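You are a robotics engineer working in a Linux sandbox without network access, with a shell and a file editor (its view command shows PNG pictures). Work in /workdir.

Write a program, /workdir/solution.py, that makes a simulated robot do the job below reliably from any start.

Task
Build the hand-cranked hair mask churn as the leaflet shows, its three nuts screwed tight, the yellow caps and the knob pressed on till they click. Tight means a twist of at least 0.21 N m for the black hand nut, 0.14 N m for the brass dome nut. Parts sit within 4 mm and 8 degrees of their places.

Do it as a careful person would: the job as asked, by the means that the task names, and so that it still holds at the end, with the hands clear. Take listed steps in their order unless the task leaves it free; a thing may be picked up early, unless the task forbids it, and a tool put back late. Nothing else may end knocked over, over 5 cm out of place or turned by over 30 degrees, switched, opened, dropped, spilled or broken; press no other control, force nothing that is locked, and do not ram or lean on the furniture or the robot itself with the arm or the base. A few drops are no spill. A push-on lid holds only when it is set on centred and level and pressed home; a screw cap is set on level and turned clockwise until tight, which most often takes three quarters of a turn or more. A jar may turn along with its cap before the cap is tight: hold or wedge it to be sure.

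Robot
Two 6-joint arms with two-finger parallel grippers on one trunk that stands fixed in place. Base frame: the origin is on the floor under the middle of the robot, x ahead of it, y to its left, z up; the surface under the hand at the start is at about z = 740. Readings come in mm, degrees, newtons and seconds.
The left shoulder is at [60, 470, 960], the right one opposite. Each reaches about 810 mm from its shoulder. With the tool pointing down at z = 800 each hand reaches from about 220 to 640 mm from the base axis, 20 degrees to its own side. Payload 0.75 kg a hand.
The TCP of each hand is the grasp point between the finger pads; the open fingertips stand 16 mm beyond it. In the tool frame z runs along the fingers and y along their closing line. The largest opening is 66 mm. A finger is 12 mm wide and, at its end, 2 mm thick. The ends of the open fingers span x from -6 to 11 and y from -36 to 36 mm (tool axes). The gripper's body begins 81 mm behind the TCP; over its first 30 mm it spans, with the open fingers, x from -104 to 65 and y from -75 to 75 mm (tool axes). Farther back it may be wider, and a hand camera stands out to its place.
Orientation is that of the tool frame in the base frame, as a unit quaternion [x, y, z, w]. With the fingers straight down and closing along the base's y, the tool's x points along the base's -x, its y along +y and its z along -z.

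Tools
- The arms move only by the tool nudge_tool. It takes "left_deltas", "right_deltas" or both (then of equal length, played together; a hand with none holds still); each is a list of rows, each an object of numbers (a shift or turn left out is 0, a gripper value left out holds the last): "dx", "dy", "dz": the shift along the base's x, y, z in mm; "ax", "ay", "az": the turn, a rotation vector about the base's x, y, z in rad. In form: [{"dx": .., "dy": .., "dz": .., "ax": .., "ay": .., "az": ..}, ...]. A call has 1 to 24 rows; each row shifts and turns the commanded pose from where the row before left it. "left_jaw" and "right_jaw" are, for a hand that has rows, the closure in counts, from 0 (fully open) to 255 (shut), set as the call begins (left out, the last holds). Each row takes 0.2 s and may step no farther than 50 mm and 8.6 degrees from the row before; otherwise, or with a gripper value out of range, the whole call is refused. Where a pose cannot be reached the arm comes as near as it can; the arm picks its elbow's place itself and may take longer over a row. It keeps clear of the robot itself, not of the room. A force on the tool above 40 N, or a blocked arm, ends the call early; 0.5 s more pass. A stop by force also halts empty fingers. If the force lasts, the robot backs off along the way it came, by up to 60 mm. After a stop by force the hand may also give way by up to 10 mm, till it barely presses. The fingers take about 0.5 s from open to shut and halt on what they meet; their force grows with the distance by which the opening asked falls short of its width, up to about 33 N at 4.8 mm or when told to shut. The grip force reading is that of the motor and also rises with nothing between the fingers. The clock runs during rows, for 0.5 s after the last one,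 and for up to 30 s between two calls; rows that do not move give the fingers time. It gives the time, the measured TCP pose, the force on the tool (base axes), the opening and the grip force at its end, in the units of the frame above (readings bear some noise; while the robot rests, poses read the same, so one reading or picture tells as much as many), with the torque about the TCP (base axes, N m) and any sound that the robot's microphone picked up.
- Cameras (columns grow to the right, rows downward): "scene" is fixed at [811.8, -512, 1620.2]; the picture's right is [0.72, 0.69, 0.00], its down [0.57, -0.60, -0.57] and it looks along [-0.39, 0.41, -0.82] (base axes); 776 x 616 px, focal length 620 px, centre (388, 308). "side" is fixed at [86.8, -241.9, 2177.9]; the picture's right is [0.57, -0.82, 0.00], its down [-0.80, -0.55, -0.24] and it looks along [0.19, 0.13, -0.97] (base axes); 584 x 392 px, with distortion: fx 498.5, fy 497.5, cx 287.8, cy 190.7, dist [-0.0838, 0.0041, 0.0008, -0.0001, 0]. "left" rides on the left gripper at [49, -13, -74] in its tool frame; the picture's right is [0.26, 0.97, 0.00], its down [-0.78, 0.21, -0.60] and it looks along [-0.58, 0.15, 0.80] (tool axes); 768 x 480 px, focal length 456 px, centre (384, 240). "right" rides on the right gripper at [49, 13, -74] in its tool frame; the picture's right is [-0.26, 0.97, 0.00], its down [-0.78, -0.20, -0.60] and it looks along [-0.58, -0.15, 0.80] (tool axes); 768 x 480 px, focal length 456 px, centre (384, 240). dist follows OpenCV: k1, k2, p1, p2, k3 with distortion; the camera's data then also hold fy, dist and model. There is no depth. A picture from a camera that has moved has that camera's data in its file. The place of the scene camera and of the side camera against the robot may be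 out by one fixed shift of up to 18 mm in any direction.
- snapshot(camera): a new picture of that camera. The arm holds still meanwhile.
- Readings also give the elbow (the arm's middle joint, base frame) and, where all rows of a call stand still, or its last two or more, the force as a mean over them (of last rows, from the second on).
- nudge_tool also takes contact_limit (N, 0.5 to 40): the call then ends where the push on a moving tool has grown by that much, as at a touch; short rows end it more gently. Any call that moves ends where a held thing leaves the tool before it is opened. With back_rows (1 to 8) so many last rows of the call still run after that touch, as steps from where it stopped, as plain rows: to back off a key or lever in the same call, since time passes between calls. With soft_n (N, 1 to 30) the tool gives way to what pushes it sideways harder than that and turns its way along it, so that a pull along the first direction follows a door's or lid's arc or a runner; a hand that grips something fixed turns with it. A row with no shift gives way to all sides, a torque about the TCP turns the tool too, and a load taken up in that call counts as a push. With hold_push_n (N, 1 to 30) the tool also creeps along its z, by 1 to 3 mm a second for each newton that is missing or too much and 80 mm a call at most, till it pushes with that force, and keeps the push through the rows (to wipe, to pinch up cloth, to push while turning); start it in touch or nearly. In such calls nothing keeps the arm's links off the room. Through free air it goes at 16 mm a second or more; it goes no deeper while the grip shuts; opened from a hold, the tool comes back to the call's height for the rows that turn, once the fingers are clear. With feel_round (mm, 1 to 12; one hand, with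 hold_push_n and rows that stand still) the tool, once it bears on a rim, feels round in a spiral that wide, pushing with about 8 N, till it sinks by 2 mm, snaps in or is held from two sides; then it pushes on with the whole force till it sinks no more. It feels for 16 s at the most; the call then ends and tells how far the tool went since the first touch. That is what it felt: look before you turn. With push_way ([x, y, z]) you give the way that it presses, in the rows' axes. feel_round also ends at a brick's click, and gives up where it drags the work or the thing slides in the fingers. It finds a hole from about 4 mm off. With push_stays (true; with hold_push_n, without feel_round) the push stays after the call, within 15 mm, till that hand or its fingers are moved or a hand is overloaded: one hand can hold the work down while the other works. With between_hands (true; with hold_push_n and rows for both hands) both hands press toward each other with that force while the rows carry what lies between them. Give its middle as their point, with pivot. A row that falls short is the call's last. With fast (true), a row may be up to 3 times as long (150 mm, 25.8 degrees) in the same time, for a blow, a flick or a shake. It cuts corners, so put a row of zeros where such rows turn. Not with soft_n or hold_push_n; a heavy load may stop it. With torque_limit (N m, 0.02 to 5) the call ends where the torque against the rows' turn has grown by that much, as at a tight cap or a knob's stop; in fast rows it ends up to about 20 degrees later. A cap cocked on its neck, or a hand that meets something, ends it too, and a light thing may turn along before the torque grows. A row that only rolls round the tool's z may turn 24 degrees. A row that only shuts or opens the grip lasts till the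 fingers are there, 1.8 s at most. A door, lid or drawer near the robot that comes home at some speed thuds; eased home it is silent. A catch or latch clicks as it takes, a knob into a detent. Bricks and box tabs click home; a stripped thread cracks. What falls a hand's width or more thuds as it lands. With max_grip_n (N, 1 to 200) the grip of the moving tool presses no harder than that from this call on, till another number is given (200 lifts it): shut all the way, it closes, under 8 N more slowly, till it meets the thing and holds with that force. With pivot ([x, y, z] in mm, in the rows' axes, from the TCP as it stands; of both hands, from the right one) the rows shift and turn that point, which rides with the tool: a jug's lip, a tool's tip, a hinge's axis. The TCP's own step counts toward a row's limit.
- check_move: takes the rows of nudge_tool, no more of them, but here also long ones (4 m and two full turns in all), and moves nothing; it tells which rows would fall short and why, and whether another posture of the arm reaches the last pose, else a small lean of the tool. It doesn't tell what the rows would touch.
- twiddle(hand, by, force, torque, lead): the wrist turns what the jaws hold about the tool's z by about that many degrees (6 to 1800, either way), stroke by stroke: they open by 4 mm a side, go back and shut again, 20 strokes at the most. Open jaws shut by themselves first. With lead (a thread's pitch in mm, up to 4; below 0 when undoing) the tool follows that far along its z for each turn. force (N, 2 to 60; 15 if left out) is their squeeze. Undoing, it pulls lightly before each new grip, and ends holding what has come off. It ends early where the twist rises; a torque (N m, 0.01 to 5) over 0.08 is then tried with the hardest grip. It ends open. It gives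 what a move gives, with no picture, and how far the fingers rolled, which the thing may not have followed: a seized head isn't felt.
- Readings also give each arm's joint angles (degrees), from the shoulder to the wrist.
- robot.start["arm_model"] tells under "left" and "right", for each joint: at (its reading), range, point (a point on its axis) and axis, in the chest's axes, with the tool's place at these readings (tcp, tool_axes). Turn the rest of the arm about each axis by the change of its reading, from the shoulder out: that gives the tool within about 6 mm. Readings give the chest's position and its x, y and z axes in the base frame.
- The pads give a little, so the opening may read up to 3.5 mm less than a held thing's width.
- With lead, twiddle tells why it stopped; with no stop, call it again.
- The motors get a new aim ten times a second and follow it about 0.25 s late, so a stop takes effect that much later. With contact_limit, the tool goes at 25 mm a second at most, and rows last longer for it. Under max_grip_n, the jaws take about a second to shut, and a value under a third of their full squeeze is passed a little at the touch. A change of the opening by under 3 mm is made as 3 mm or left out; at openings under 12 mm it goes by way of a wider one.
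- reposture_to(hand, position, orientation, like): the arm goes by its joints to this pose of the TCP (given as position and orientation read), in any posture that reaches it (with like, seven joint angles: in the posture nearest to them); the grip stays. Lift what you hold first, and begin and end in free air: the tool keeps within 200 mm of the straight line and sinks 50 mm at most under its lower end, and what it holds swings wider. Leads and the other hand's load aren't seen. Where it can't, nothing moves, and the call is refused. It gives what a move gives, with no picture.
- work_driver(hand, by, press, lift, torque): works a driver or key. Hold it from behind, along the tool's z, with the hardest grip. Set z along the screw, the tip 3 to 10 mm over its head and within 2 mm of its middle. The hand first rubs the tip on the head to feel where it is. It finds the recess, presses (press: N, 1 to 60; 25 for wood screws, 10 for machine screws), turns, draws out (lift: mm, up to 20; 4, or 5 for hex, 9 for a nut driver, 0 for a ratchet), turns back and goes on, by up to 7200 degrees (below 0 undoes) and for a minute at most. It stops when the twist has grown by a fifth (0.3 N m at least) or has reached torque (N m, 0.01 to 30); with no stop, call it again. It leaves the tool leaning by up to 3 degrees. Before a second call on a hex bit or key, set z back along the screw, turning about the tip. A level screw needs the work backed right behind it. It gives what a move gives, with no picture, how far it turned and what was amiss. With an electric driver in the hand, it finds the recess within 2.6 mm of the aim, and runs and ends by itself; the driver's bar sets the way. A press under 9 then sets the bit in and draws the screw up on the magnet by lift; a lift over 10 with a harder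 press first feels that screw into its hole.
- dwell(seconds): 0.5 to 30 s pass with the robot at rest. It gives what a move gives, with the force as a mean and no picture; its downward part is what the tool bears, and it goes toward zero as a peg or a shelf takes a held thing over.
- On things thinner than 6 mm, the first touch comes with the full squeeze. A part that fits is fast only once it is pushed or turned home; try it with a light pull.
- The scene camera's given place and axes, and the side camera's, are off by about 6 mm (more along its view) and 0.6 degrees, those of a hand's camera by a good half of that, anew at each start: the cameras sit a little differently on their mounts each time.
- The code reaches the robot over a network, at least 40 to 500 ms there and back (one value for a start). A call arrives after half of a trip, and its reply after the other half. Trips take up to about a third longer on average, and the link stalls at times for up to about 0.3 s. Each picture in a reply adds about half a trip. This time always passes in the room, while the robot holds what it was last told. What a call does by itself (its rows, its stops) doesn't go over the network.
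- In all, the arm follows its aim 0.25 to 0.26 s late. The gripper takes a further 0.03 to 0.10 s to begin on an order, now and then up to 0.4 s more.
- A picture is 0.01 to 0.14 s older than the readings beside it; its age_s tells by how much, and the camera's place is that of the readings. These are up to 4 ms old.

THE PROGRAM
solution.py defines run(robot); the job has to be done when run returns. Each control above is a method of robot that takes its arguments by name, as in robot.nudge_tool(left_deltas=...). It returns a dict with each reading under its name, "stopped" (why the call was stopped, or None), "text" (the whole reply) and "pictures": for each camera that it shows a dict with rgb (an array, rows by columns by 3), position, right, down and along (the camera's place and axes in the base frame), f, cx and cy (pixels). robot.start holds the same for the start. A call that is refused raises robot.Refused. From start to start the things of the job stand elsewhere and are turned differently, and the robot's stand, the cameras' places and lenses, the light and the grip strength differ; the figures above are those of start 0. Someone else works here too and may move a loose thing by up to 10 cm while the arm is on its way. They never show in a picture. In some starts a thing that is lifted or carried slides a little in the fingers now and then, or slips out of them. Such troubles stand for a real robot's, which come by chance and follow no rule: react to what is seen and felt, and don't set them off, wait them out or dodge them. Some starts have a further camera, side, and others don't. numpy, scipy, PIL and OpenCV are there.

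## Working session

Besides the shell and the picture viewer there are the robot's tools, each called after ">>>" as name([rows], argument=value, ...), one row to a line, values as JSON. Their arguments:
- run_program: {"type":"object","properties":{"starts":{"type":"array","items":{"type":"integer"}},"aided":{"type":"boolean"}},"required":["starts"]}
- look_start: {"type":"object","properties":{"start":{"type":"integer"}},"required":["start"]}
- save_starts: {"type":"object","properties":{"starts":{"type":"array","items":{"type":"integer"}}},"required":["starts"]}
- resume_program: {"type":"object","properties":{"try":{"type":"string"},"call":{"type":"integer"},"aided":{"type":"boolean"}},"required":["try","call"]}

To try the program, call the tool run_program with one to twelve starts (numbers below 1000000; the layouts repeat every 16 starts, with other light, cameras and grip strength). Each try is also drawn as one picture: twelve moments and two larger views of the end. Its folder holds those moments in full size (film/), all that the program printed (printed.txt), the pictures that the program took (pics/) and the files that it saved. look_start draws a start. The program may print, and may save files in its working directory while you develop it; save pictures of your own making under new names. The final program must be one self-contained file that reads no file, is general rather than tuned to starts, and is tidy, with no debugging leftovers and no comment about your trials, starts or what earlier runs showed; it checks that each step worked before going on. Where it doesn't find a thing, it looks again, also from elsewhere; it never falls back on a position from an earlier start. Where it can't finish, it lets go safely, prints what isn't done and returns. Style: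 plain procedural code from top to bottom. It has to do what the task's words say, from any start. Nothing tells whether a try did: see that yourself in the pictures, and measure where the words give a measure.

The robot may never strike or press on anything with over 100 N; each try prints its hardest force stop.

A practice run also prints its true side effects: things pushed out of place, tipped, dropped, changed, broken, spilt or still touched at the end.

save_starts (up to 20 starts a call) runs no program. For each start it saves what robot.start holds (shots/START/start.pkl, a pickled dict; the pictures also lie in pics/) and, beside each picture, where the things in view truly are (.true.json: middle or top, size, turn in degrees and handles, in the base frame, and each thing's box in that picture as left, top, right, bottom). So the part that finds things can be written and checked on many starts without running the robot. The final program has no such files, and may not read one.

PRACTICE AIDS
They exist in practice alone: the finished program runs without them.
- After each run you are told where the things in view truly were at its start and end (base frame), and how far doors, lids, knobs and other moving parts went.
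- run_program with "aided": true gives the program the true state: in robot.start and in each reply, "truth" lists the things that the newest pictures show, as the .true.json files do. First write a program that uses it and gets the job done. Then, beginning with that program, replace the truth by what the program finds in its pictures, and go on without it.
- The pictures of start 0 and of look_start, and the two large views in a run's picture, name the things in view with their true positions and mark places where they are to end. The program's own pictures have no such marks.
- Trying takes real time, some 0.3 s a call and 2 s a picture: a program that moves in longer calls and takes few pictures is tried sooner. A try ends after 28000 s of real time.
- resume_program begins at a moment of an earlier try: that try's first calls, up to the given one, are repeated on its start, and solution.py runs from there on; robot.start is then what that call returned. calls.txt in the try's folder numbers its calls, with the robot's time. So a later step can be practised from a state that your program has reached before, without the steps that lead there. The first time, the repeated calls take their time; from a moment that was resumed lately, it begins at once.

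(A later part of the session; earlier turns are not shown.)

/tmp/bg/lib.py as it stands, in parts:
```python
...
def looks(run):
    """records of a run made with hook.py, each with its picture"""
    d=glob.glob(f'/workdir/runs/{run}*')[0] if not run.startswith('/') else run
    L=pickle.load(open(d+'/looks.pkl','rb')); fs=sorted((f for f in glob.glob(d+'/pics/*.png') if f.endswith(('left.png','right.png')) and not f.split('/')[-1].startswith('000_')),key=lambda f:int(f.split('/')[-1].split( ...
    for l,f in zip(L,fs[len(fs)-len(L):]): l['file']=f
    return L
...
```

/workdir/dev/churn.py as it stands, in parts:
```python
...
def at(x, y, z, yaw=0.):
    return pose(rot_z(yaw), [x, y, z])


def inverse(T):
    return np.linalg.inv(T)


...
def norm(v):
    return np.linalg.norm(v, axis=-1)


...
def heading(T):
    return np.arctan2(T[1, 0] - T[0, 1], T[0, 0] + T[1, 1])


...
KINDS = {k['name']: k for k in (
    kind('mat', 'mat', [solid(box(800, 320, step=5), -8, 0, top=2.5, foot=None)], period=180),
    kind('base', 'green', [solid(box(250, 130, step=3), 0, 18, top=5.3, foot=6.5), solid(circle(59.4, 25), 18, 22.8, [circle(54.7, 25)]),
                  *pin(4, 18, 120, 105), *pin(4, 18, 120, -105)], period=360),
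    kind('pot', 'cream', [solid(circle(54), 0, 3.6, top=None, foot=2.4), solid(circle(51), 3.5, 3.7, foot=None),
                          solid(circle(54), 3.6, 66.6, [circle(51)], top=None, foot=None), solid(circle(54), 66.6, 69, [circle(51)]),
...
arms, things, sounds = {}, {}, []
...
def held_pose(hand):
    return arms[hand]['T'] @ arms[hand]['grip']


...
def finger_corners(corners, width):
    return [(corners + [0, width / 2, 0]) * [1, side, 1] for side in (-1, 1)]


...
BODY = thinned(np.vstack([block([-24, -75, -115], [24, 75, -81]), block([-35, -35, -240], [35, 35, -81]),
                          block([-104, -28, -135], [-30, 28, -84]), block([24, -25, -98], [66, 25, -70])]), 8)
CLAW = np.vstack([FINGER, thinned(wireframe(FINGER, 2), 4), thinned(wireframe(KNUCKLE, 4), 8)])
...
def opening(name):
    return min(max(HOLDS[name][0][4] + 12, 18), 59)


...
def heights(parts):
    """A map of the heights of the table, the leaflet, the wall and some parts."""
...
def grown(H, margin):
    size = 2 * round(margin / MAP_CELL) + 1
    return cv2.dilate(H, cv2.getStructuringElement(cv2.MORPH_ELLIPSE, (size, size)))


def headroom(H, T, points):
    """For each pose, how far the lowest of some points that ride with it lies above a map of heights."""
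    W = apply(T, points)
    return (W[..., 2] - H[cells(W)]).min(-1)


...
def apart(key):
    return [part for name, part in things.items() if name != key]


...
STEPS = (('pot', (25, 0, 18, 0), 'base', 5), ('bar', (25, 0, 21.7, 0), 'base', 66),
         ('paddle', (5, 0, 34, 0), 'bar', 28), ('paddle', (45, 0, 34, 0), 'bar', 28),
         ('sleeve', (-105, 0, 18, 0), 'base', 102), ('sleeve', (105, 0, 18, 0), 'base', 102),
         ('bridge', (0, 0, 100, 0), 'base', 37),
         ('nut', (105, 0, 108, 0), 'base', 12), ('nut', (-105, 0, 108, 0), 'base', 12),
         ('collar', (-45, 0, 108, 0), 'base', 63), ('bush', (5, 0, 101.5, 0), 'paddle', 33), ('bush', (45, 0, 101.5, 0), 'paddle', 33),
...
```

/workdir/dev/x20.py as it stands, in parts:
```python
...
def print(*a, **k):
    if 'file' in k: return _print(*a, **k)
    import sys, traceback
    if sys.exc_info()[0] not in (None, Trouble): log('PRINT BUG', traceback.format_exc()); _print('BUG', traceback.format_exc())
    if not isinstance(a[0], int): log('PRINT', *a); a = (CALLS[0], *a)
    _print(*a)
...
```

```bash
cd /workdir; cat dev/hook.py dev/hook1.py dev/hook2.py; cat dev/s.sh dev/l.sh; cat build.py; grep -E "DONE|PRINT|slid" runs/038_start18/log.txt | cut -c1-200
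```

```text
import pickle as _pickle, time as _time
from PIL import Image as _Image
np.set_printoptions(linewidth=220, suppress=True, precision=1)
LOG = []
TAG = ['']
CALLS = [0]
LAST = {}
TRUTH, TRUTH_AT = [], [0]
def log(*a):
    with open('log.txt', 'a') as f: print(CALLS[0], *a, file=f)
def say(*a):
    log(*a); print(CALLS[0], *a)
class Counted:
    def __init__(self, r): self.r, self.start, self.Refused = r, r.start, r.Refused
    def __getattr__(self, name):
        def call(**kw):
            rep = getattr(self.r, name)(**kw); CALLS[0] += 1
            if rep.get('truth'): TRUTH[:] = rep['truth'] if isinstance(rep['truth'], list) else rep['truth']['things']; TRUTH_AT[0] = CALLS[0]
            if name != 'snapshot':
                LAST.update(rep)
                hs = [h for h in SIDE if h + '_deltas' in kw or kw.get('hand') == h] or list(SIDE)
                opts = {k: (len(v) if k.endswith('deltas') else v) for k, v in kw.items()}
                extra = [l for l in rep['text'].split('\n') if not l.startswith(('left_', 'right_', 'chest', 'clock', 'left joints', 'right joints', 'stops so far', 'stopped in'))]
                log(' ', name, opts, f"t={rep['clock']:.0f}", *[f"{h[0]} p={np.array(rep[h + '_position'])} F={np.array(rep[h + '_contact_force'])} w={rep[h + '_width']} g={rep[h + '_grasp_force']}" for h in hs], rep['stopped'] or '', ' '.join(extra)[:600])
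            return rep
        return call
_make_view = make_view
def make_view(hand, picture):
    v = _make_view(hand, picture); a = arms[hand]; v['n'] = len(LOG); v['call'] = CALLS[0]
    LOG.append(dict(hand=hand, read=a['q'].copy(), width=a['width'], tag=TAG[0], errors=a['errors'].copy(), mount=a['mount'].copy(), slack=a['slack'].copy(), call=CALLS[0], state=state()))
    _pickle.dump(LOG, open('looks.pkl', 'wb'))
    return v
def state():
    return dict(things={k: {a: (b.copy() if a == 'T' else b) for a, b in p.items() if a == 'name' or a not in KINDS[p['name']]} for k, p in things.items()}, arms={h: dict(a) for h, a in arms.items()}, calls=CALLS[0])
def save(tag):
    _pickle.dump(state(), open(f"state_{tag.replace(' ', '_')}.pkl", 'wb')); say('saved', tag, f"t={LAST.get('clock', 0):.0f}")
def load(path):
    s = _pickle.load(open('/workdir/runs/' + path, 'rb')); things.update({k: dict(KINDS[p['name']], **p) for k, p in s['things'].items()}); arms.update(s['arms']); CALLS[0] = s['calls']
def begin(r):
    global link
    link = Counted(r)
def show(v, tag, keys=None):
    im = ((np.clip(v['image'], 0, 255) / 255.) ** .7 * 255).astype(np.uint8); ps = [p for p in things.values()]
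    for k, p in things.items():
        if k != 'mat' and (keys is None or k in keys):
            for u in outline(v, p, ps)['uv'][::2]: cv2.circle(im, tuple(np.round(u * 8).astype(int)), 5, (255, 0, 255), -1, cv2.LINE_AA, 3)
    cv2.putText(im, f"{v['call']} {tag}", (5, 20), 0, .6, (255, 255, 0), 2)
    _Image.fromarray(im).save(f"v{v['call']:04d}.jpg", quality=88)
def rel(A, B):
    """A against B: shift and turn in degrees"""
    return f"{A[:3, 3] - B[:3, 3]} {turn_vector(A[:3, :3] @ B[:3, :3].T) / DEG}"
TRUE_NAME = {'base': 'churn base', 'pot': 'enamel pot', 'bar': 'pivot bar', 'paddle': 'wire paddle', 'sleeve': 'black sleeve', 'bush': 'brass bush', 'gear': 'small gear', 'bridge': 'green bridge', 'collar': 'steel collar', 'big gear': 'big gear', 'crank': 'crank arm', 'cap': 'yellow shaft cap', 'nut': 'hand nut', 'dome nut': 'dome', 'knob': 'knob'}
TRUE_BASE = []
def truly(key):
    """true middle of a part in the true base's frame, beside my estimate in my base's frame"""
    b = [t for t in TRUTH if t['name'] == 'churn base']
    if b: TRUE_BASE[:] = b
    p = things[key]; mine = inverse(things['base']['T']) @ p['T']; m = apply(mine, p['middle'])
    text = f"mine {m} yaw {heading(mine) / DEG:.1f} tilt {lean(mine) / DEG:.1f}"
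    if not TRUE_BASE: return text
    b = TRUE_BASE[0]; B = inverse(at(b['centre'][0], b['centre'][1], 748, (b['yaw'] + 180) * DEG))
    ts = [t for t in TRUTH if TRUE_NAME.get(p['name'], p['name'].split()[-1]) in t['name']]
    if not ts: return text
    t = min(ts, key=lambda t: norm(apply(B, t['centre']) - m))
    return text + f" true {apply(B, t['centre'])} yaw {wrap(t['yaw'] - b['yaw'], 360):.1f} tilt {t.get('tilt')} z {np.array(t.get('foot_top_z', [0, 0])) - 748}"
MOVES = []
_follow = follow
def follow(paths, **k):
    before = {h: dict(hand=h, q0=arms[h]['q'].copy(), slack0=arms[h]['slack'].copy(), path=np.array(paths[h]), held=arms[h]['held'], touching=k.get('touching', False), pace=k.get('pace', 30), rest=k.get('rest', 0), lead=rows_along(h, paths[h], k.get('pace', 30.))[1], tag=TAG[0]) for h in paths}
    try:
        return _follow(paths, **k)
    finally:
        for h, b in before.items():
            MOVES.append(dict(b, q1=arms[h]['q'].copy(), F=LAST.get(h + '_contact_force'), M=LAST.get(h + '_moment'), call=CALLS[0], stopped=LAST.get('stopped'), rub=np.array(arms[h].get('rubbing', 1)).copy()))
            with open('moves.pkl', 'ab') as f: _pickle.dump(MOVES[-1], f)
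def wrap_fn(name, after, before=lambda *a, **k: None):
    f = globals()[name]
    def g(*a, **k):
        s = before(*a, **k); r = f(*a, **k); after(s, r, *a, **k); return r
    globals()[name] = g
def tilt_of(G): return round(np.degrees(np.arctan2(-G[2, 0], -G[2, 2])))
def _a(_, r, *a, **k): LAST['fit'] = (round(r[1], 2), r[2])
wrap_fn('fit', _a)
def _a(T, ok, views, key, spread, *_, **__): log('part', key, ok, round(things[key].get('share', 0), 2), rel(things[key]['T'], T), 'at', (inverse(things['base']['T']) @ things[key]['T'])[:3, 3], 'tool', (inverse(things[key]['T']) @ views[-1]['tool'])[:3, 3]); show(views[-1], 'part ' + key)
wrap_fn('check_part', _a, lambda views, key, spread, *_, **__: things[key]['T'])
def _a(G, s, view): log('grip', s, LAST.get('fit'), rel(arms[view['hand']]['grip'], G)); show(view, 'grip')
wrap_fn('check_grip', _a, lambda view: arms[view['hand']]['grip'])
def _a(T, s, view, again=False): log('churn', s, LAST.get('fit'), rel(things['base']['T'], T), 'z', round(things['base']['T'][2, 3] - MAT, 1)); show(view, 'churn')
wrap_fn('check_churn', _a, lambda view, again=False: things['base']['T'])
def _a(_, r, *a): log('plan', r[2], things['base']['T'][:2, 3], round(r[0], 1), [(l[1], round(l[0], 1), 'tilt', tilt_of(l[2]), l[3][:3, 3]) for l in r[1] if len(l) > 1])
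wrap_fn('plan_step', _a)
def off(hand, goal): return (inverse(goal) @ held_pose(hand))[:3, 3]
def _a(_, r, hand, goal, level): log('lower', round(level, 1), r, off(hand, goal), arms[hand]['force'])
wrap_fn('lower', _a)
def _a(_, r, hand, goal, level): log('hover', round(level, 1), off(hand, goal))
wrap_fn('hover', _a)
def _a(_, r, hand, key, seat): log('verify', key, round(things[key].get('share', 0), 2), truly(key))
wrap_fn('verify', _a)
def _a(_, goal, hand, host, seat, entry):
    key = arms[hand]['held']; things[key]['T'] = held_pose(hand); log('aimed', key, hand, off(hand, goal), truly(key), '| host', truly(host) if host != 'base' else '', '| cam', (inverse(things['base']['T']) @ arms[hand]['T'] @ arms[hand]['mount'])[:3, 3] - (inverse(things['base']['T']) @ held_pose(hand))[:3, 3])
wrap_fn('aim', _a)
def _a(q, r, hand, to, **k): log('roll', round((arms[hand]['q'][5] - q[5]) / DEG, 1), (arms[hand]['q'] - q)[:5] / DEG, 'M', LAST[hand + '_moment'], 'tilt', round(180 - lean(arms[hand]['T']) / DEG, 1), r)
wrap_fn('roll', _a, lambda hand, to, **k: arms[hand]['q'])
def where(hand): return (inverse(things['base']['T']) @ held_pose(hand))[:3, 3]
def _a(s, r, hand, T, force): log('bear', force, where(hand), arms[hand]['force'])
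wrap_fn('bear', _a)
def _a(s, r, hand, goal, within): log('shifted', off(hand, goal))
wrap_fn('shift_to', _a)
def _a(T, r, hand): log('watch', rel(things['base']['T'], T))
wrap_fn('watch', _a, lambda hand: things['base']['T'])
def _a(T, r, goal): log('slid', T[:3, 3], goal[:3, 3], things['base']['T'][:3, 3], round(stretch(things['base']['T'], STUD_TOPS, SIDE)), round(stretch(things['base']['T'], [AXLE_TOP], SIDE)))
wrap_fn('slide_base', _a, lambda goal: things['base']['T'])
def _a(T, r, key, near): say('found', key, round(things[key]['score'], 2), middle(things[key]), 'tilt', round(lean(things[key]['T']) / DEG), 'was', near)
wrap_fn('search', _a)
ATTEMPTS = 4
def _a(_, r, hand, goal, level): log('rub', off(hand, goal), arms[hand]['force'])
wrap_fn('rub', _a)
def _a(_, r, views, part, others):
    if part['name'] in ('cap', 'knob', 'dome nut'): log('wrong way', part['name'], round(r, 2), len(views))
wrap_fn('wrong_way_round', _a)
# short log: no plain moves
sh /workdir/dev/l.sh $1 ${2:-0} ${3:-99999} 2000 | sed -E 's/np.float64//g; s/array//g; s/stopped in row ([0-9]+) \([a-z]+ hand\): /STOP\1 /g; s/; the commanded pose[^S]*//g; s/the force on the tool changed by as much as was asked/contact/g' | grep -v -E '^[0-9]+ \{(left|right): [0-9]+(, (left|right)_jaw: [0-9]+)?\} .* g=[0-9.]+ $' | cut -c1-${4:-200}
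sed -E 's/nudge_tool //; s/_deltas//g; s/\x27//g; s/ +/ /g' /workdir/runs/$1*/log.txt | awk -v a=${2:-0} -v b=${3:-99999} '$1>=a && $1<=b' | cut -c1-${4:-230}
# usage: build.py [experiment file]  -> solution.py ; always writes dev/churn.py (library only)
import sys,glob
src='\n\n'.join(open(f).read() for f in sorted(glob.glob('/workdir/src/s*.py')))
open('/workdir/dev/churn.py','w').write(src)
if len(sys.argv)>1:
    extra=''.join('\n\n'+open(f).read() for f in sys.argv[1:] if f!='final')
    open('/workdir/solution.py','w').write(src+extra)
74 slid [487.7  13.9 748.1] [459.7 -22.1 748.1] [459.1 -22.2 747.4] 570 595
106 DONE 0 pot t=283 15:10
148 DONE 1 bar t=373 15:12
185 DONE 2 paddle t=466 15:15
215 DONE 3 paddle t=538 15:16
269 DONE 4 sleeve t=656 15:19
311 DONE 5 sleeve t=742 15:21
349 DONE 6 bridge t=842 15:23
449 DONE 7 nut t=1097 15:30
556 DONE 8 nut t=1360 15:37
591 DONE 9 collar t=1436 15:39
630 DONE 10 bush t=1528 15:41
655 DONE 11 bush t=1582 15:42
791 PRINT Trouble: the gear does not go into its place.
836 DONE 12 gear t=1999 16:00
866 DONE 13 gear t=2071 16:02
904 DONE 14 cap t=2166 16:05
932 DONE 15 cap t=2235 16:07
968 DONE 16 big gear t=2321 16:09
997 DONE 17 crank t=2393 16:10
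1028 slid [459.1 -20.7 747.8] [455.1 -68.7 747.8] [455.7 -71.4 748.2] 602 561
1110 DONE 18 dome nut t=2666 16:21
1143 DONE 19 knob t=2742 16:24
1145 PRINT The churn is built.
```

```bash
cd /workdir; df -h /workdir | tail -1; du -sh runs
```

```text
/dev/vda        252G  4.2G   78G   6% /
2.4G	runs
```

```bash
cd /workdir; sh dev/s.sh 038_start18 655 836 190 | grep -v snapshot | head -190
```

```text
655 churn True ((0.64), 1030) [ 0.5 0.1 -1.1] [ 0.3 0.1 -0.3] z -0.0
655 part bush 2 True 0.81 [ 0.6 -0.3 -0.6] [-0.2 -0.2 -0. ] at [ 44.7 -0.6 100.9] tool [15.9 23.3 66.2]
655 verify bush 2 0.81 mine [ 45. -0. 108.8] yaw 0.1 tilt 0.0 true [ 46. 0. 108.] yaw 109.0 tilt 0 z [101. 116.]
655 DONE 11 bush t=1582 15:42
655 plan gear [458.7 -20.9] 2.0 [(right, (2.0), tilt, 15, ([458.4, -16. , 864. ]))]
659 part gear True 0.92 [-0.2 -0.4 0.3] [-0. 0.1 -0.1] at [-263.8 -20. 0.2] tool [ -3.8 -10.9 48.5]
664 {right: 1, max_grip_n: 200, right_jaw: 255} t=1609 r p=[ 481.1 -287.4 763.5] F=[-2.6 -1.4 4.4] w=45.8 g=32.6 
668 grip True ((0.86), 165) [ 0.1 -0.1 -0.1] [-0. 0.1 -0. ]
668 churn True ((0.72), 622) [ 0.4 -0.9 0.5] [-0.3 -0. 0.2] z 0.4
668 part paddle 2 True 0.56 [ 0.3 -0.3 0. ] [-0.4 0.3 0.3] at [ 4.7 -0.2 34. ] tool [-30.8 -42. 149.4]
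672 hover 29 [-0.4 -0.7 28.2]
673 grip True ((0.86), 165) [ 0.1 0. -0.1] [-0. 0. -0.]
673 churn True ((0.59), 434) [-0.7 0. 0.3] [0. 0. 0.1] z 0.8
673 aimed gear right [ 0.3 -0.8 27.9] mine [ 4.7 -1.1 149.9] yaw -89.8 tilt 0.7 true [ 5. -1. 150.] yaw -90.0 tilt 1 z [144. 156.] | host mine [ 5. -0.5 85.5] yaw 180.0 tilt 0.5 true [ 5. 0.
676 lower 15 True [ 1.6 -0.5 14.7] [-2. -2.3 1.3]
676 lower 15 True [ 1.6 -0.5 14.7] [-2. -2.3 1.3]
676 lower 16 True [ 1.6 -0.5 14.7] [-2. -2.3 1.3]
679 lower 7 False [ 2.1 1.4 10.1] [-3.1 -2.2 9.4]
680 rub [ 2.4 0.1 12.7] [-1.5 -0.7 0.8]
682 lower 7 False [ 2.3 1. 10. ] [-2.8 -1.2 8.7]
684 lower 7 False [ 1.8 1.5 10.1] [-7.6 -8.3 4.7]
687 lower 7 False [ 4.1 3.9 18.5] [-1.6 -1.4 15.8]
690 lower 7 False [ 6.7 5.1 20.2] [ 3. 1.4 13.7]
695 lower 7 True [1.5 2. 9.3] [ 5.3 3.9 10.8]
698 lower 7 True [2.3 2.3 8.8] [-1.1 -2.1 11.4]
699 lower 0.5 False [2.4 2.7 8.6] [-1. -2.5 13.7]
702 grip True ((0.87), 162) [ 1.2 0. -1. ] [0.1 8.5 0.1]
702 churn True ((0.63), 646) [ 1. 0.4 -0.8] [0.1 0. 0. ] z -0.1
702 part paddle 2 True 0.51 [-0.7 1. 0. ] [0.1 0.1 0.9] at [ 5.7 0.5 34. ] tool [-30.6 -41.5 152.8]
707 hover 29 [ 0.4 0. 26.5]
708 grip True ((0.85), 163) [-0. -0. 0.] [ 0.1 0. -0. ]
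708 churn True ((0.54), 455) [-0. -0.6 0.1] [-0. -0. -0.] z 0.0
708 aimed gear right [ 0.5 0.5 26.4] mine [ 6.8 -0.7 148.4] yaw -89.4 tilt 0.6 true [ 8. -1. 148.] yaw -89.0 tilt 1 z [142. 154.] | host mine [ 5.9 0.2 85.5] yaw -179.2 tilt 0.5 true [ 6. 0.
710 lower 15 True [ 0.2 0. 15.7] [-1.4 0.8 0.7]
710 lower 15 True [ 0.2 0. 15.7] [-1.4 0.8 0.7]
710 lower 16 True [ 0.2 0. 15.7] [-1.4 0.8 0.7]
712 lower 7 True [ 0.1 -0.1 7.9] [-1.7 -1.6 4.1]
712 lower 7 True [ 0.1 -0.1 7.9] [-1.7 -1.6 4.1]
712 lower 7 True [ 0.1 -0.1 7.9] [-1.7 -1.6 4.1]
712 lower 7 True [ 0.1 -0.1 7.9] [-1.7 -1.6 4.1]
713 lower 0.5 False [0.9 0.4 7.7] [-1.1 -1.1 6.7]
716 grip True ((0.88), 162) [ 0. -0. -0.] [-0. 0. 0.]
716 churn True ((0.61), 520) [ 0.9 0.8 -0.5] [ 0. -0. -0.] z -0.5
716 part paddle 2 True 0.59 [ 0.3 -0. 0. ] [ 0.2 0.3 -1.6] at [ 5.6 0.2 34. ] tool [-31. -34. 136.3]
719 hover 29 [ 0.4 -0. 30.2]
720 grip True ((0.87), 163) [-0. -0. 0.] [ 0.1 -0. -0. ]
720 churn True ((0.5), 476) [-0. 0.2 -0. ] [-0. -0. -0.] z -0.5
720 aimed gear right [ 0.5 -0.2 30.2] mine [ 5.6 -2.8 152.2] yaw -90.7 tilt 0.5 true [ 8. -4. 151.] yaw -90.0 tilt 0 z [145. 157.] | host mine [ 5.7 -0.4 85.5] yaw 179.3 tilt 0.7 true [ 6. 0
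722 lower 15 False [ 1. 1.6 20.7] [-2.2 -1.6 7.2]
723 rub [-1.6 -2.1 14.1] [-4. -5.1 -0.1]
723 lower 15 True [-1.6 -2.1 14.1] [-4. -5.1 -0.1]
723 lower 16 True [-1.6 -2.1 14.1] [-4. -5.1 -0.1]
726 lower 7 True [ 0. -0.2 8.6] [ 2. 1.6 11.4]
728 lower 7 True [ 0.2 -0. 8.4] [-2.9 -2. 9.7]
728 lower 7 True [ 0.2 -0. 8.4] [-2.9 -2. 9.7]
728 lower 7 True [ 0.2 -0. 8.4] [-2.9 -2. 9.7]
729 lower 0.5 False [0.2 0.7 8.6] [-2.6 -3.4 14.4]
733 grip True ((0.9), 161) [ 0. 0. -0.1] [-0.1 0.1 0. ]
733 churn True ((0.62), 547) [-0.7 0.3 -0.1] [ 0.1 0. -0.3] z -0.6
733 part paddle 2 True 0.64 [-0.2 0.1 -0. ] [ 0.1 -0.1 -1. ] at [ 5.7 0.4 34. ] tool [-27.5 -32. 132.9]
737 hover 29 [-0.5 -0.3 29.9]
738 grip True ((0.85), 163) [-0. -0. 0.] [ 0.1 -0. -0. ]
738 churn True ((0.49), 479) [-0.3 0.1 0.6] [-0. -0. 0.1] z -0.0
738 aimed gear right [-0.1 -0.3 29.3] mine [ 5.5 0.6 151.4] yaw -91.9 tilt 0.3 true [ 7. 0. 150.] yaw -92.0 tilt 0 z [144. 157.] | host mine [ 5.7 -0.1 85.5] yaw 178.3 tilt 0.5 true [ 6. 2. 
740 lower 15 True [-1. -0.2 15.2] [0. 0.9 1.3]
740 lower 15 True [-1. -0.2 15.2] [0. 0.9 1.3]
740 lower 16 True [-1. -0.2 15.2] [0. 0.9 1.3]
742 lower 7 False [ 1. 0.3 10.8] [-0.6 -1. 9.8]
743 rub [-0.5 0.1 9. ] [-0.5 -0.9 3. ]
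746 lower 7 True [0.2 0.8 8.6] [-3.3 -4.3 10.6]
749 lower 7 True [0.2 1. 7.9] [-5. -5.2 10.6]
749 lower 7 True [0.2 1. 7.9] [-5. -5.2 10.6]
750 lower 0.5 False [0.6 1.3 8. ] [-3.8 -4.1 12.6]
754 grip True ((0.89), 161) [ 0. 0. -0.] [-0. 0.1 0. ]
754 churn True ((0.64), 539) [ 0.9 0.3 -0.7] [0. 0. 0.] z -0.7
754 part paddle 2 True 0.64 [0.2 0.3 0. ] [0.1 0.1 0.4] at [ 5.9 0.2 34. ] tool [-30.1 -33.7 135.7]
757 hover 29 [-0.6 0.1 29.5]
758 grip True ((0.86), 162) [ 0. -0. -0.] [ 0.1 0. -0. ]
758 churn True ((0.52), 477) [-0.8 0.1 0.4] [0. 0. 0.1] z -0.3
758 aimed gear right [ 0.2 -0. 29.1] mine [ 6.9 -1.4 151.1] yaw -91.5 tilt 0.7 true [ 9. -2. 150.] yaw -91.0 tilt 1 z [144. 156.] | host mine [ 5.9 -0.4 85.5] yaw 178.7 tilt 0.7 true [ 6. 0.
761 lower 15 False [ 1.4 1.4 19.7] [-1.8 -3.7 10.7]
762 rub [-2.2 -2.1 12.9] [-3.1 -4.5 0. ]
762 lower 15 True [-2.2 -2.1 12.9] [-3.1 -4.5 0. ]
762 lower 16 True [-2.2 -2.1 12.9] [-3.1 -4.5 0. ]
765 lower 7 True [-0. 0.3 9.2] [ 0.1 -0.9 9.9]
768 lower 7 True [0.7 0.6 8.6] [-4.4 -6.5 11.7]
771 lower 7 True [0.5 0.8 8.6] [-3.1 -2.2 13.7]
772 lower 7 True [0.8 0.4 8. ] [-1.3 -0.6 9. ]
773 lower 0.5 False [0.8 0.8 7.8] [-3.6 -3.2 16.3]
777 grip True ((0.89), 162) [ 0. 0. -0.] [-0.1 0.2 0. ]
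777 churn True ((0.62), 545) [ 1.2 0.4 -0.3] [-0. -0.1 -0. ] z -0.7
777 part paddle 2 True 0.6 [-0.1 0.2 0. ] [-0. 0. 1.] at [ 6.1 0.3 34. ] tool [-28.1 -33.3 135.1]
782 hover 29 [ 0.3 -0.6 29.8]
783 grip True ((0.86), 163) [-0. -0. 0.] [ 0.1 -0. -0. ]
783 churn True ((0.5), 486) [-0.4 -0.1 0. ] [-0. 0. 0.1] z -0.6
783 aimed gear right [ 0.7 -0.5 29.7] mine [ 4.3 -1.8 151.7] yaw -90.5 tilt 0.5 true [ 7. -2. 150.] yaw -90.0 tilt 0 z [144. 156.] | host mine [ 6. -0.4 85.5] yaw 179.6 tilt 0.7 true [ 7. 1.
785 lower 15 False [ 0.7 0.4 20.3] [-3.8 -3.8 5.6]
786 rub [-1.8 -1.3 12.7] [2.6 1.3 1. ]
786 lower 15 True [-1.8 -1.3 12.7] [2.6 1.3 1. ]
786 lower 16 True [-1.8 -1.3 12.7] [2.6 1.3 1. ]
789 lower 7 True [-0.5 0. 8.2] [-0.9 -0.3 7.2]
789 lower 7 True [-0.5 0. 8.2] [-0.9 -0.3 7.2]
789 lower 7 True [-0.5 0. 8.2] [-0.9 -0.3 7.2]
789 lower 7 True [-0.5 0. 8.2] [-0.9 -0.3 7.2]
790 lower 0.5 False [-0.3 -0. 7.9] [-4. -5.2 10.8]
791 PRINT Trouble: the gear does not go into its place.
796 grip True ((0.94), 163) [-0. -0. 0.] [-0. -0. -0.]
798 hover 9 [-0.5 -0.2 9.6]
801 lower -1 True [ 1.8 -2.8 1.3] [-3. -2.1 13.3]
807 plan gear [460.2 -19.9] 2.2 [(right, (2.2), tilt, 15, ([459.9, -14.6, 863.4]))]
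810 part gear True 0.9 [-0.1 -0.4 0.1] [-0. 0.1 -1.4] at [-265.9 -20.7 0.2] tool [ -5.9 -10.4 47.1]
815 {right: 1, max_grip_n: 200, right_jaw: 255} t=1949 r p=[ 482.5 -288.6 765.2] F=[-1.4 0.1 5.3] w=45.8 g=32.7 
819 grip True ((0.84), 166) [-0.2 -0. -0.5] [0. 0.2 0.1]
819 churn True ((0.63), 623) [-0.9 -1. 0.1] [-0.1 0. -0. ] z -0.5
819 part paddle 2 True 0.61 [-0.4 0.4 0. ] [ 0.4 0.1 -0.4] at [ 6.5 0.7 34. ] tool [-33.5 -42.6 150.1]
823 hover 29 [-0. -0.6 26.8]
824 grip True ((0.88), 166) [ 0. 0. -0.] [ 0. 0.1 -0. ]
824 churn True ((0.6), 433) [-0.1 -0.4 -0.1] [ 0. -0. -0.] z -0.6
824 aimed gear right [ 0.1 -0.2 26.9] mine [ 5.4 -0.9 148.9] yaw -90.8 tilt 0.9 true [ 7. 0. 148.] yaw -91.0 tilt 1 z [142. 154.] | host mine [ 6.1 -0. 85.5] yaw 179.3 tilt 0.9 true [ 7. 1. 
826 lower 15 True [-0.2 -0.3 15.9] [-1.2 -0.6 2. ]
826 lower 15 True [-0.2 -0.3 15.9] [-1.2 -0.6 2. ]
826 lower 16 True [-0.2 -0.3 15.9] [-1.2 -0.6 2. ]
828 lower 7 True [ 0.2 -0.1 7.3] [0.7 1.5 1.3]
828 lower 7 True [ 0.2 -0.1 7.3] [0.7 1.5 1.3]
828 lower 7 True [ 0.2 -0.1 7.3] [0.7 1.5 1.3]
828 lower 7 True [ 0.2 -0.1 7.3] [0.7 1.5 1.3]
830 lower 0.5 True [0.7 0.7 1.7] [ 0.3 -0.2 2.2]
836 churn True ((0.64), 975) [ 0.9 -0.1 1.3] [0.1 0. 0.1] z 0.8
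836 part gear True 0.85 [-0.3 1.4 0.7] [ 0.1 0.1 -0.1] at [ 6.4 0.3 116.8] tool [-33.6 5. 61.5]
836 part gear True 0.82 [0.2 1.5 0. ] [ 0.1 -0. -0.1] at [ 6.5 -0.2 116. ] tool [-34. 4.7 62.2]
836 verify gear 0.82 mine [ 6.5 -0.2 122. ] yaw -90.6 tilt 0.1 true [ 8. 0. 122.] yaw -90.0 tilt 0 z [116. 128.]
836 DONE 12 gear t=1999 16:00
836 plan gear 2 [460.1 -21.4] 4.9 [(right, (4.9), tilt, 20, ([459.5, 24. , 864.6]))]
```

```bash
cd /workdir; cat dev/lib.py | head -60; cat dev/ed.py; cat dev/t_dry.py
```

```text
import sys,pickle,json,glob; sys.path.insert(0,'/workdir/dev')
import churn as C
from churn import *
from PIL import Image
np.set_printoptions(linewidth=200,suppress=True,precision=2)
def reset():
    for h in SIDE: arms[h]=dict(mount=MOUNT[h],slack=np.zeros(6),held=None,width=66); set_errors(h,np.zeros(12))
reset()
def looks(run):
    """records of a run made with hook.py, each with its picture"""
    d=glob.glob(f'/workdir/runs/{run}*')[0] if not run.startswith('/') else run
    L=pickle.load(open(d+'/looks.pkl','rb')); fs=sorted((f for f in glob.glob(d+'/pics/*.png') if f.endswith(('left.png','right.png')) and not f.split('/')[-1].startswith('000_')),key=lambda f:int(f.split('/')[-1].split('_')[0]))
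    for l,f in zip(L,fs[len(fs)-len(L):]): l['file']=f
    return L
def old(run):
    out=[]
    for s in pickle.load(open(f'/workdir/runs/{run}/shots.pkl','rb')):
        h=s['cam']; p=s['pic']; u,_,vt=np.linalg.svd(np.transpose([p['right'],p['down'],p['along']]))
        out.append(dict(hand=h,read=solve_chain(h,pose(u@vt,p['position'])@inverse(MOUNT[h])),width=s['r'][h+'_width'],tag=s['tag'],rgb=p['rgb']))
    return out
def view_of(l,logged=False):
    h=l['hand']; a=arms[h]
    if logged: set_errors(h,l['errors']); a['mount']=l['mount']
    a['width']=l['width']; a['q']=l['read']; a['T']=tool_at(h,a['q'])
    rgb=l['rgb'] if 'rgb' in l else np.array(Image.open(l['file']).convert('RGB'))
    v=make_view(h,dict(rgb=rgb,f=455.9,cx=384,cy=240)); v['rgb']=rgb; v['tag']=l['tag']; return v
def draw(v,items,gain=.7,scale=1,crop=None,dot=True):
    im=((v['rgb']/255.)**gain*255).astype(np.uint8); im=cv2.resize(im,None,fx=scale,fy=scale,interpolation=cv2.INTER_CUBIC); pts=[]
    for part in items:
        uv=outline(v,part,items)['uv']; pts.append(uv)
        for u in uv: cv2.circle(im,tuple(np.round(((u+.5)*scale-.5)*8).astype(int)),4,(255,0,255),-1,cv2.LINE_AA,3)
    if crop:
        uv=pts[0] if len(pts[0]) else np.array([[384,240.]]); c=((uv.min(0)+uv.max(0))/2*scale).astype(int); im=np.pad(im,((crop,crop),(crop,crop),(0,0)))[c[1]+crop//2:c[1]+crop//2+crop,c[0]+crop//2:c[0]+crop//2+crop]
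    return np.ascontiguousarray(im)
def grid(ims,cols,out='/tmp/a.png'):
    ims=list(ims); ims+=[ims[0]*0]*(-len(ims)%cols); Image.fromarray(np.vstack([np.hstack(ims[i:i+cols]) for i in range(0,len(ims),cols)])).save(out)
def truth(start): return json.load(open(f'/workdir/shots/{start%16}/pics/000_scene.true.json'))['things']
def dims_step(build,par,obs,free,reach=1.5,prior=.7,eps=.1,par0=None,spread=(3,3,3,.05,.05,.05)):
    """one Gauss-Newton step on dimensions; obs: list of [view, T, others]; each view's pose is free"""
    keys=list(free); sh=kind('x','',build(par)); alt=[kind('x','',build({**par,k:par[k]+eps})) for k in keys]; H=np.eye(len(keys))/prior**2; g=np.zeros(len(keys)); qs=[]
    if par0: g-=np.array([par[k]-par0[k] for k in keys])/prior**2
    for o in obs:
        v,T=o[0],o[1]; others=o[2] if len(o)>2 else ()
        m,q,n,_=fit([v],[dict(sh,T=T)],T[:3,3],spread,others,reaches=(reach,reach)); o[1]=T=m@T; qs.append(q)
        L=outline(v,dict(sh,T=T),others)
        if len(L['uv'])<20: continue
        d,s=seek(v,L,reach); A=sensitivity(v,L,T[:3,3]); B=[]
        for a in alt:
            M=outline(v,dict(a,T=T),others); D=norm(L['points'][:,None]-M['points'][None])+5*(L['solid'][:,None]!=M['solid'][None])+2*(1-L['n']@M['n'].T); j=D.argmin(1); ok=D[np.arange(len(j)),j]<1.2
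            b=((M['uv'][j]-L['uv'])*unit(L['n']+M['n'][j])).sum(1)/eps; B.append(np.where(ok,b,0))
        B=np.array(B).T; w=s*(1+L['contour'])/(1+(d/(.5*reach))**2)**2/(2*reach**2)
        Haa=A.T@(A*w[:,None])+np.diag(np.array(spread,float)**-2); Hab=A.T@(B*w[:,None]); K=np.linalg.solve(Haa,Hab)
        H+=B.T@(B*w[:,None])-Hab.T@K; g+=B.T@(w*d)-K.T@(A.T@(w*d))
    x=np.linalg.solve(H,g); sd=np.sqrt(np.diag(np.linalg.inv(H)))
    for k,a in zip(keys,x): par[k]=round(float(par[k]+np.clip(a,-.6,.6)),3)
    return np.array(qs),dict(zip(keys,sd.round(2)))

import os
NAME={'churn base':'base','enamel pot':'pot','pivot bar':'bar','wire paddle':'paddle','black sleeve':'sleeve','brass bush':'bush','small gear':'gear','green bridge':'bridge','steel collar':'collar','big gear':'big gear','crank arm':'crank','yellow shaft cap':'cap'}
def surveys(): return sorted(glob.glob('/workdir/runs/012_*')+glob.glob('/workdir/runs/013_*'),key=lambda r:int(r.split('start')[1])%16)
def sub(path, old, new, count=1):
    path='/workdir/src/'+path if not path.startswith('/') else path
    s=open(path).read()
    assert old in s, (path, old[:70])
    open(path,'w').write(s.replace(old,new,count))
def cut(path, start, end, new):
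    path='/workdir/src/'+path if not path.startswith('/') else path
    s=open(path).read()
    i=s.index(start); j=s.index(end,i) if end else len(s)
    open(path,'w').write(s[:i]+new+s[j:])
S1,S2,S3,S4,S5,S6,S7,S8,S9,SA,SB='s1_geometry.py s2_shapes.py s3_pictures.py s4_arms.py s5_survey.py s6_finding.py s7_planning.py s8_handling.py s9_building.py sa_steps.py sb_main.py'.split()
# whole flow with a perfect mock robot and perfect sight: reports planning dead ends, reach and hand collisions
from lib import *
import time, traceback
OUT=[]; N=dict(rows=0,calls=0,strokes=0); WARN={}
def warn(text,value):
    key=(text,traceback.extract_stack()[-3].name+'<'+'<'.join(f.name for f in traceback.extract_stack()[-4:-7:-1])); WARN[key]=min(WARN.get(key,1e9),value)
def setq(h,q): arms[h].update(q=np.array(q),T=tool_at(h,q))
def follow_(paths,pace=30.,rest=0,touching=False,may_stop=False,jaw=None,**o):
    N['calls']+=1
    for h,path in paths.items():
        rows,_=rows_along(h,path,pace); N['rows']+=len(rows)+rest
        if jaw is not None: arms[h]['width']=jaw
        qs=np.vstack([np.linspace(a,b,int(np.abs(b-a).max()/DEG/2)+2) for a,b in zip([arms[h]['q'],*path],path)]); T=np.array([tool_at(h,q) for q in qs])
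        if len(paths)==1:
            H=heights(apart(arms[h]['held'])); r=headroom(H,T,BODY).min()
            if r<3: warn('body',r)
            r=headroom(H,T,np.vstack(finger_corners(CLAW,arms[h]['width']))).min()
            if r<-1 and not arms[h]['held']: warn('claw',r)
            o=arms[other(h)]; d=norm(T[:,None,:3,3]-T[:,None,:3,2]*np.array([0,80,160])[:,None]-apply(o['T'],[0,0,-80])).min()
            if d<130: warn('hands',d)
        if qs[:,2].min()<12.5*DEG: warn('reach',qs[:,2].min()/DEG)
        if qs[:,4].min()<8*DEG: warn('wrist',qs[:,4].min()/DEG)
        if np.abs(qs[:,3]).max()>130*DEG or np.abs(qs[:,5]).max()>175*DEG: warn('roll',-np.abs(qs[:,[3,5]]).max()/DEG)
        setq(h,path[-1])
    return True
def nearest(h):
    p=apply(arms[h]['T'],[0,0,10]); return min((q for k,q in things.items() if k!='mat'),key=lambda q:norm(apply(q['T'],q['skin'])-p).min()-3*(q['name']=='base'))
def set_jaw_(h,w,**o): N['calls']+=1; arms[h]['width']=w if w else WIDTH[0]
def send_(rows,jaw=None,**o):
    for h in rows: arms[h]['width']=28 if any(norm(middle(things[k])-arms[h]['T'][:3,3])<25 for k in ('nut','nut 2')) else 7
    return True
def roll_(h,to,pace=23,torque_limit=None):
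    q=arms[h]['q'].copy(); q[5]=to; setq(h,q)
    if torque_limit in (.12,.1): N['strokes']+=1; return N['strokes']%2
    return torque_limit in (None,.15)
def grip_(v):
    a=arms[v['hand']]; things[a['held']]['T']=a['T']@a['grip']; return True
def part_(views,key,*a,**k):
    things[key]['share']=1
    if things[key].get('placed'): things[key]['T']=seated(key,things[key]['placed'][2])
    return True
WIDTH=[0]; _pick=pick; _slide=slide_base
def pick_(key,hand,grasp):
    WIDTH[0]=HOLDS[things[key]['name']][0][4]-1; OUT.append(f"{key[:3]}:{hand[0].upper()}{np.degrees(np.arctan2(-grasp[2,0],-grasp[2,2])):.0f}"); _pick(key,hand,grasp)
def slide_(goal): OUT.append(f"[{goal[0,3]:.0f},{goal[1,3]:.0f},{np.degrees(heading(goal)):.0f}]"); _slide(goal)
C.follow,C.set_jaw,C.send,C.roll,C.check_grip,C.check_part,C.pick,C.slide_base=follow_,set_jaw_,send_,roll_,grip_,part_,pick_,slide_
C.look=lambda h:dict(hand=h); C.check_churn=lambda *a,**k:True; C.press=lambda h:True; C.refined=lambda *a:dict(share=0); C.bear=lambda *a:0
C.search=lambda key,near:things[key].update(lost=False)
def pr(s):
    if sys.exc_info()[0] is not Trouble: traceback.print_exc()
    OUT.append("!!"+s+"@"+"<".join(f.name for f in traceback.extract_tb(sys.exc_info()[2])[:0:-1]))
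    if os.environ.get("STOP"): pickle.dump((dict(things),{h:dict(a) for h,a in arms.items()},LASTARGS),open(f"/tmp/stop_{i}.pkl","wb")); raise KeyboardInterrupt
C.print=pr
RNG=np.random.default_rng(int(os.environ.get('FAULT',0)))
def chance(p): return bool(os.environ.get('FAULT')) and RNG.random()<p
C.wrong_way_round=lambda *a:np.float64(-.07)
if os.environ.get('FAULT'):
    _lower=C.lower
    C.lower=lambda h,g,l:(_lower(h,g,l+6) and False) if chance(.25) else _lower(h,g,l)
    C.check_part=lambda *a,**k:np.bool_(not chance(.06) and part_(*a,**k))
    C.check_churn=lambda *a,**k:not chance(.02)
    C.search_churn=lambda:things['base'].update(lost=False)
    C.check_grip=lambda v:np.bool_(grip_(v) and not chance(.03))
    C.press=lambda h:not chance(.3)
    import atexit
    HIT=set()
    def tracer(f,e,a):
        if f.f_code.co_filename.endswith('churn.py') and f.f_code.co_firstlineno>1000:
            def local(f,e,a): HIT.add(f.f_lineno); return local
            return local
    sys.settrace(tracer); atexit.register(lambda:pickle.dump(HIT,open(f"/tmp/hit_{os.environ['FAULT']}.pkl",'wb')))
LASTARGS={}
def keep(name):
    f=getattr(C,name)
    def g(*a,**k): LASTARGS[name]=a; return f(*a,**k)
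    setattr(C,name,g)
keep("vantage"); keep("clearest_way")
def shake(seed):
    rng=np.random.default_rng(seed); notes=[]
    for k,p in list(things.items()):
        if k in('mat','base','bridge') or rng.random()>.3: continue
        for _ in range(200):
            tilt=rng.choice(p['rests']) if rng.random()<.5 else (90 if k=='knob' else 0)
            if tilt==54: tilt=0
            R=rot_z(rng.uniform(0,6.3))@rot_y(tilt*DEG)@rot_z(45*DEG*(tilt==90)); xy=middle(p)[:2]+rng.uniform(-70,70,2)
            q=settled(p,R,xy); W=apply(q['T'],q['skin']); H=grown(heights(apart(k)),8)
            if on_table(W).all() and (H[cells(W)]<=MAT+1).all() and np.ptp(floor(W))==0: things[k]=q; notes.append(f'{k}/{tilt}'); break
    return notes
for i in sys.argv[1:]:
    r=surveys()[int(i)%16]; load_found(r); notes=shake(int(i)) if int(i)>=16 else []; things['base']['seat']=np.eye(4); [p.update(unsure=np.bool_(True)) for p in things.values() if p['name'] in CAPS]; OUT.clear(); WARN.clear(); N.update(rows=0,calls=0); t0=time.time(); failed_grips.clear()
    for h in SIDE: arms[h].update(force=np.zeros(3),held=None,width=66); setq(h,joints_for(h,PARK[h]))
    try:
        persist(centre_base)
        for s in STEPS:
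            persist(install,*s)
            for (a,b),v in WARN.items(): OUT.append(f'<<{a} {v:.0f} {b}>>')
            WARN.clear()
        free_hands()
    except (Trouble,KeyboardInterrupt) as t: OUT.append("GAVE UP")
    print(i,start_of(r)%16,notes,round(time.time()-t0),N,' '.join(OUT),flush=True)
```

```bash
cd /workdir; sed -n 60,100p dev/lib.py; python3 build.py; cd dev; export OMP_NUM_THREADS=1; cat > t_foul.py <<'E'
from lib import *
# room of the hand at the seat for each last 'grip' look of a step, from logged states
for run in sys.argv[1:]:
    L=looks(run); last=None
    for l in L:
        s=l['state']; h=l['hand']; a=s['arms'][h]
        if not a['held']: continue
        things.clear(); things.update({k:dict(KINDS[p['name']],**p) for k,p in s['things'].items()}); arms.update({k:dict(v) for k,v in s['arms'].items()})
        key=a['held']; name=things[key]['name']; P=inverse(things['base']['T'])@held_pose(h)
        seats=[at(*st[1][:3]) for st in STEPS if st[0]==name and norm(P[:2,3]-st[1][:2])<5]
        if not seats: continue
        goal=things['base']['T']@seats[0]@at(0,0,0,heading(P)); T=goal@inverse(a['grip']); H=heights(apart(key))
        F=np.vstack(finger_corners(CLAW,a['width'])); Fo=np.vstack(finger_corners(CLAW,opening(name)))
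        t=f"{key} tilt {np.degrees(np.arctan2(-inverse(a['grip'])[2,0],-inverse(a['grip'])[2,2])):.0f} claw {headroom(H,T,F):.0f} open {headroom(H,T,Fo):.0f} body {headroom(H,T,BODY):.0f} | grown claw {headroom(grown(H,2),T,F):.0f} body {headroom(grown(H,4),T,BODY):.0f} {headroom(grown(H,8),T,BODY):.0f}"
        if t!=last and (last is None or not last.startswith(key+' tilt') or key.startswith('gear')): print(run,l['call'],t)
        last=t
E
python3 t_foul.py 038_start18
```

```text
def surveys(): return sorted(glob.glob('/workdir/runs/012_*')+glob.glob('/workdir/runs/013_*'),key=lambda r:int(r.split('start')[1])%16)
def start_of(r): return int(r.split('start')[1])
def true_parts(start,flat=True):
    out=[]
    for t in truth(start):
        k=KINDS[NAME[t['name']]]
        if t['tilt']>0.5 and flat: continue
        R=rot_z((t['yaw']+180*(k['name'] in('base','bridge')))*DEG); c=np.array(t['centre']); p=c-R@k['middle']; p[2]=t['foot_top_z'][0]; out.append(dict(k,T=pose(R,p),tilt=t['tilt'],centre=c))
    s=[t for t in truth(start) if t['name']=='black sleeve'][0]['centre']
    return [dict(KINDS['mat'],T=at(s[0]+48,s[1]-350,748,np.pi/2),tilt=0)]+out
def load_survey(r,tags=('survey',)):
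    reset(); L=[l for l in looks(r) if l['tag'] in tags]; V=[view_of(l) for l in L]
    for h in SIDE: measure_mount(h,[v for v in V if v['hand']==h and v['tag']=='survey'])
    return [view_of(l) for l in L]
def load_found(r,skip=()):
    V=load_survey(r); things.clear()
    for h,c in pickle.load(open(r+'/cal.pkl','rb')).items(): arms[h].update(c); set_errors(h,c['errors'])
    for v in V: aim_view(v)
    for k,(n,T) in pickle.load(open(r+'/found.pkl','rb')).items():
        if n not in skip: things[k]=dict(KINDS[n],T=T)
    return V
def restore(l):
    """the program's state just before a logged look was used; gives the view"""
    s=l['state']; things.clear(); things.update({k:dict(KINDS[p['name']],**p) for k,p in s['things'].items()})
    for h in SIDE: arms[h]=dict(s['arms'][h])
    rgb=np.array(Image.open(l['file']).convert('RGB')); v=make_view(l['hand'],dict(rgb=rgb,f=455.9,cx=384,cy=240)); v['rgb']=rgb; v['call']=l['call']
    a=arms[l['hand']]
    if a['held']: things[a['held']]['T']=a['T']@a['grip']
    return v
def view_at(run,call): return restore([l for l in looks(run) if l['call']==call][0])
038_start18 93 pot tilt 14 claw 41 open 41 body 83 | grown claw 41 body 82 81
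038_start18 125 bar tilt 21 claw 7 open 1 body 21 | grown claw 7 body 21 17
038_start18 164 paddle 2 tilt 25 claw 52 open 54 body 71 | grown claw 36 body 70 66
038_start18 203 paddle tilt 19 claw 55 open 25 body 68 | grown claw 36 body 68 65
038_start18 251 sleeve 2 tilt 10 claw 57 open 57 body 56 | grown claw 57 body 53 53
038_start18 287 sleeve tilt 5 claw 38 open 23 body 53 | grown claw 33 body 52 52
038_start18 325 bridge tilt 35 claw 41 open 37 body 34 | grown claw 41 body 14 14
038_start18 394 nut tilt -0 claw 2 open 2 body 73 | grown claw 2 body 73 73
038_start18 489 nut 2 tilt -0 claw 3 open 3 body 88 | grown claw 3 body 87 37
038_start18 575 collar tilt -18 claw 1 open 0 body 40 | grown claw 1 body 28 26
038_start18 612 bush tilt 25 claw 1 open 1 body 58 | grown claw 1 body 54 54
038_start18 645 bush 2 tilt 20 claw 1 open 1 body 71 | grown claw 1 body 71 57
038_start18 673 gear tilt 15 claw 0 open 2 body 36 | grown claw -0 body 24 24
038_start18 708 gear tilt 24 claw -8 open -7 body 35 | grown claw -8 body 30 18
038_start18 720 gear tilt 24 claw -8 open -7 body 34 | grown claw -8 body 30 18
038_start18 738 gear tilt 24 claw -7 open -7 body 34 | grown claw -10 body 30 30
038_start18 758 gear tilt 24 claw -8 open -8 body 34 | grown claw -11 body 30 30
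038_start18 783 gear tilt 24 claw -9 open 6 body 33 | grown claw -10 body 31 17
038_start18 824 gear tilt 15 claw 2 open 3 body 40 | grown claw -1 body 25 25
038_start18 854 gear 2 tilt 20 claw 10 open 14 body 8 | grown claw 10 body 8 8
038_start18 890 cap 2 tilt 20 claw 3 open 3 body 53 | grown claw 3 body 50 49
038_start18 923 cap tilt 30 claw 3 open 3 body 36 | grown claw 3 body 36 36
038_start18 952 big gear tilt 11 claw 14 open 22 body 58 | grown claw 14 body 57 57
038_start18 984 crank tilt 14 claw 22 open 22 body 81 | grown claw 2 body 80 78
038_start18 1045 dome nut tilt -0 claw -1 open 0 body 89 | grown claw -1 body 88 77
038_start18 1129 knob tilt 47 claw 7 open 6 body 79 | grown claw 6 body 72 72
```

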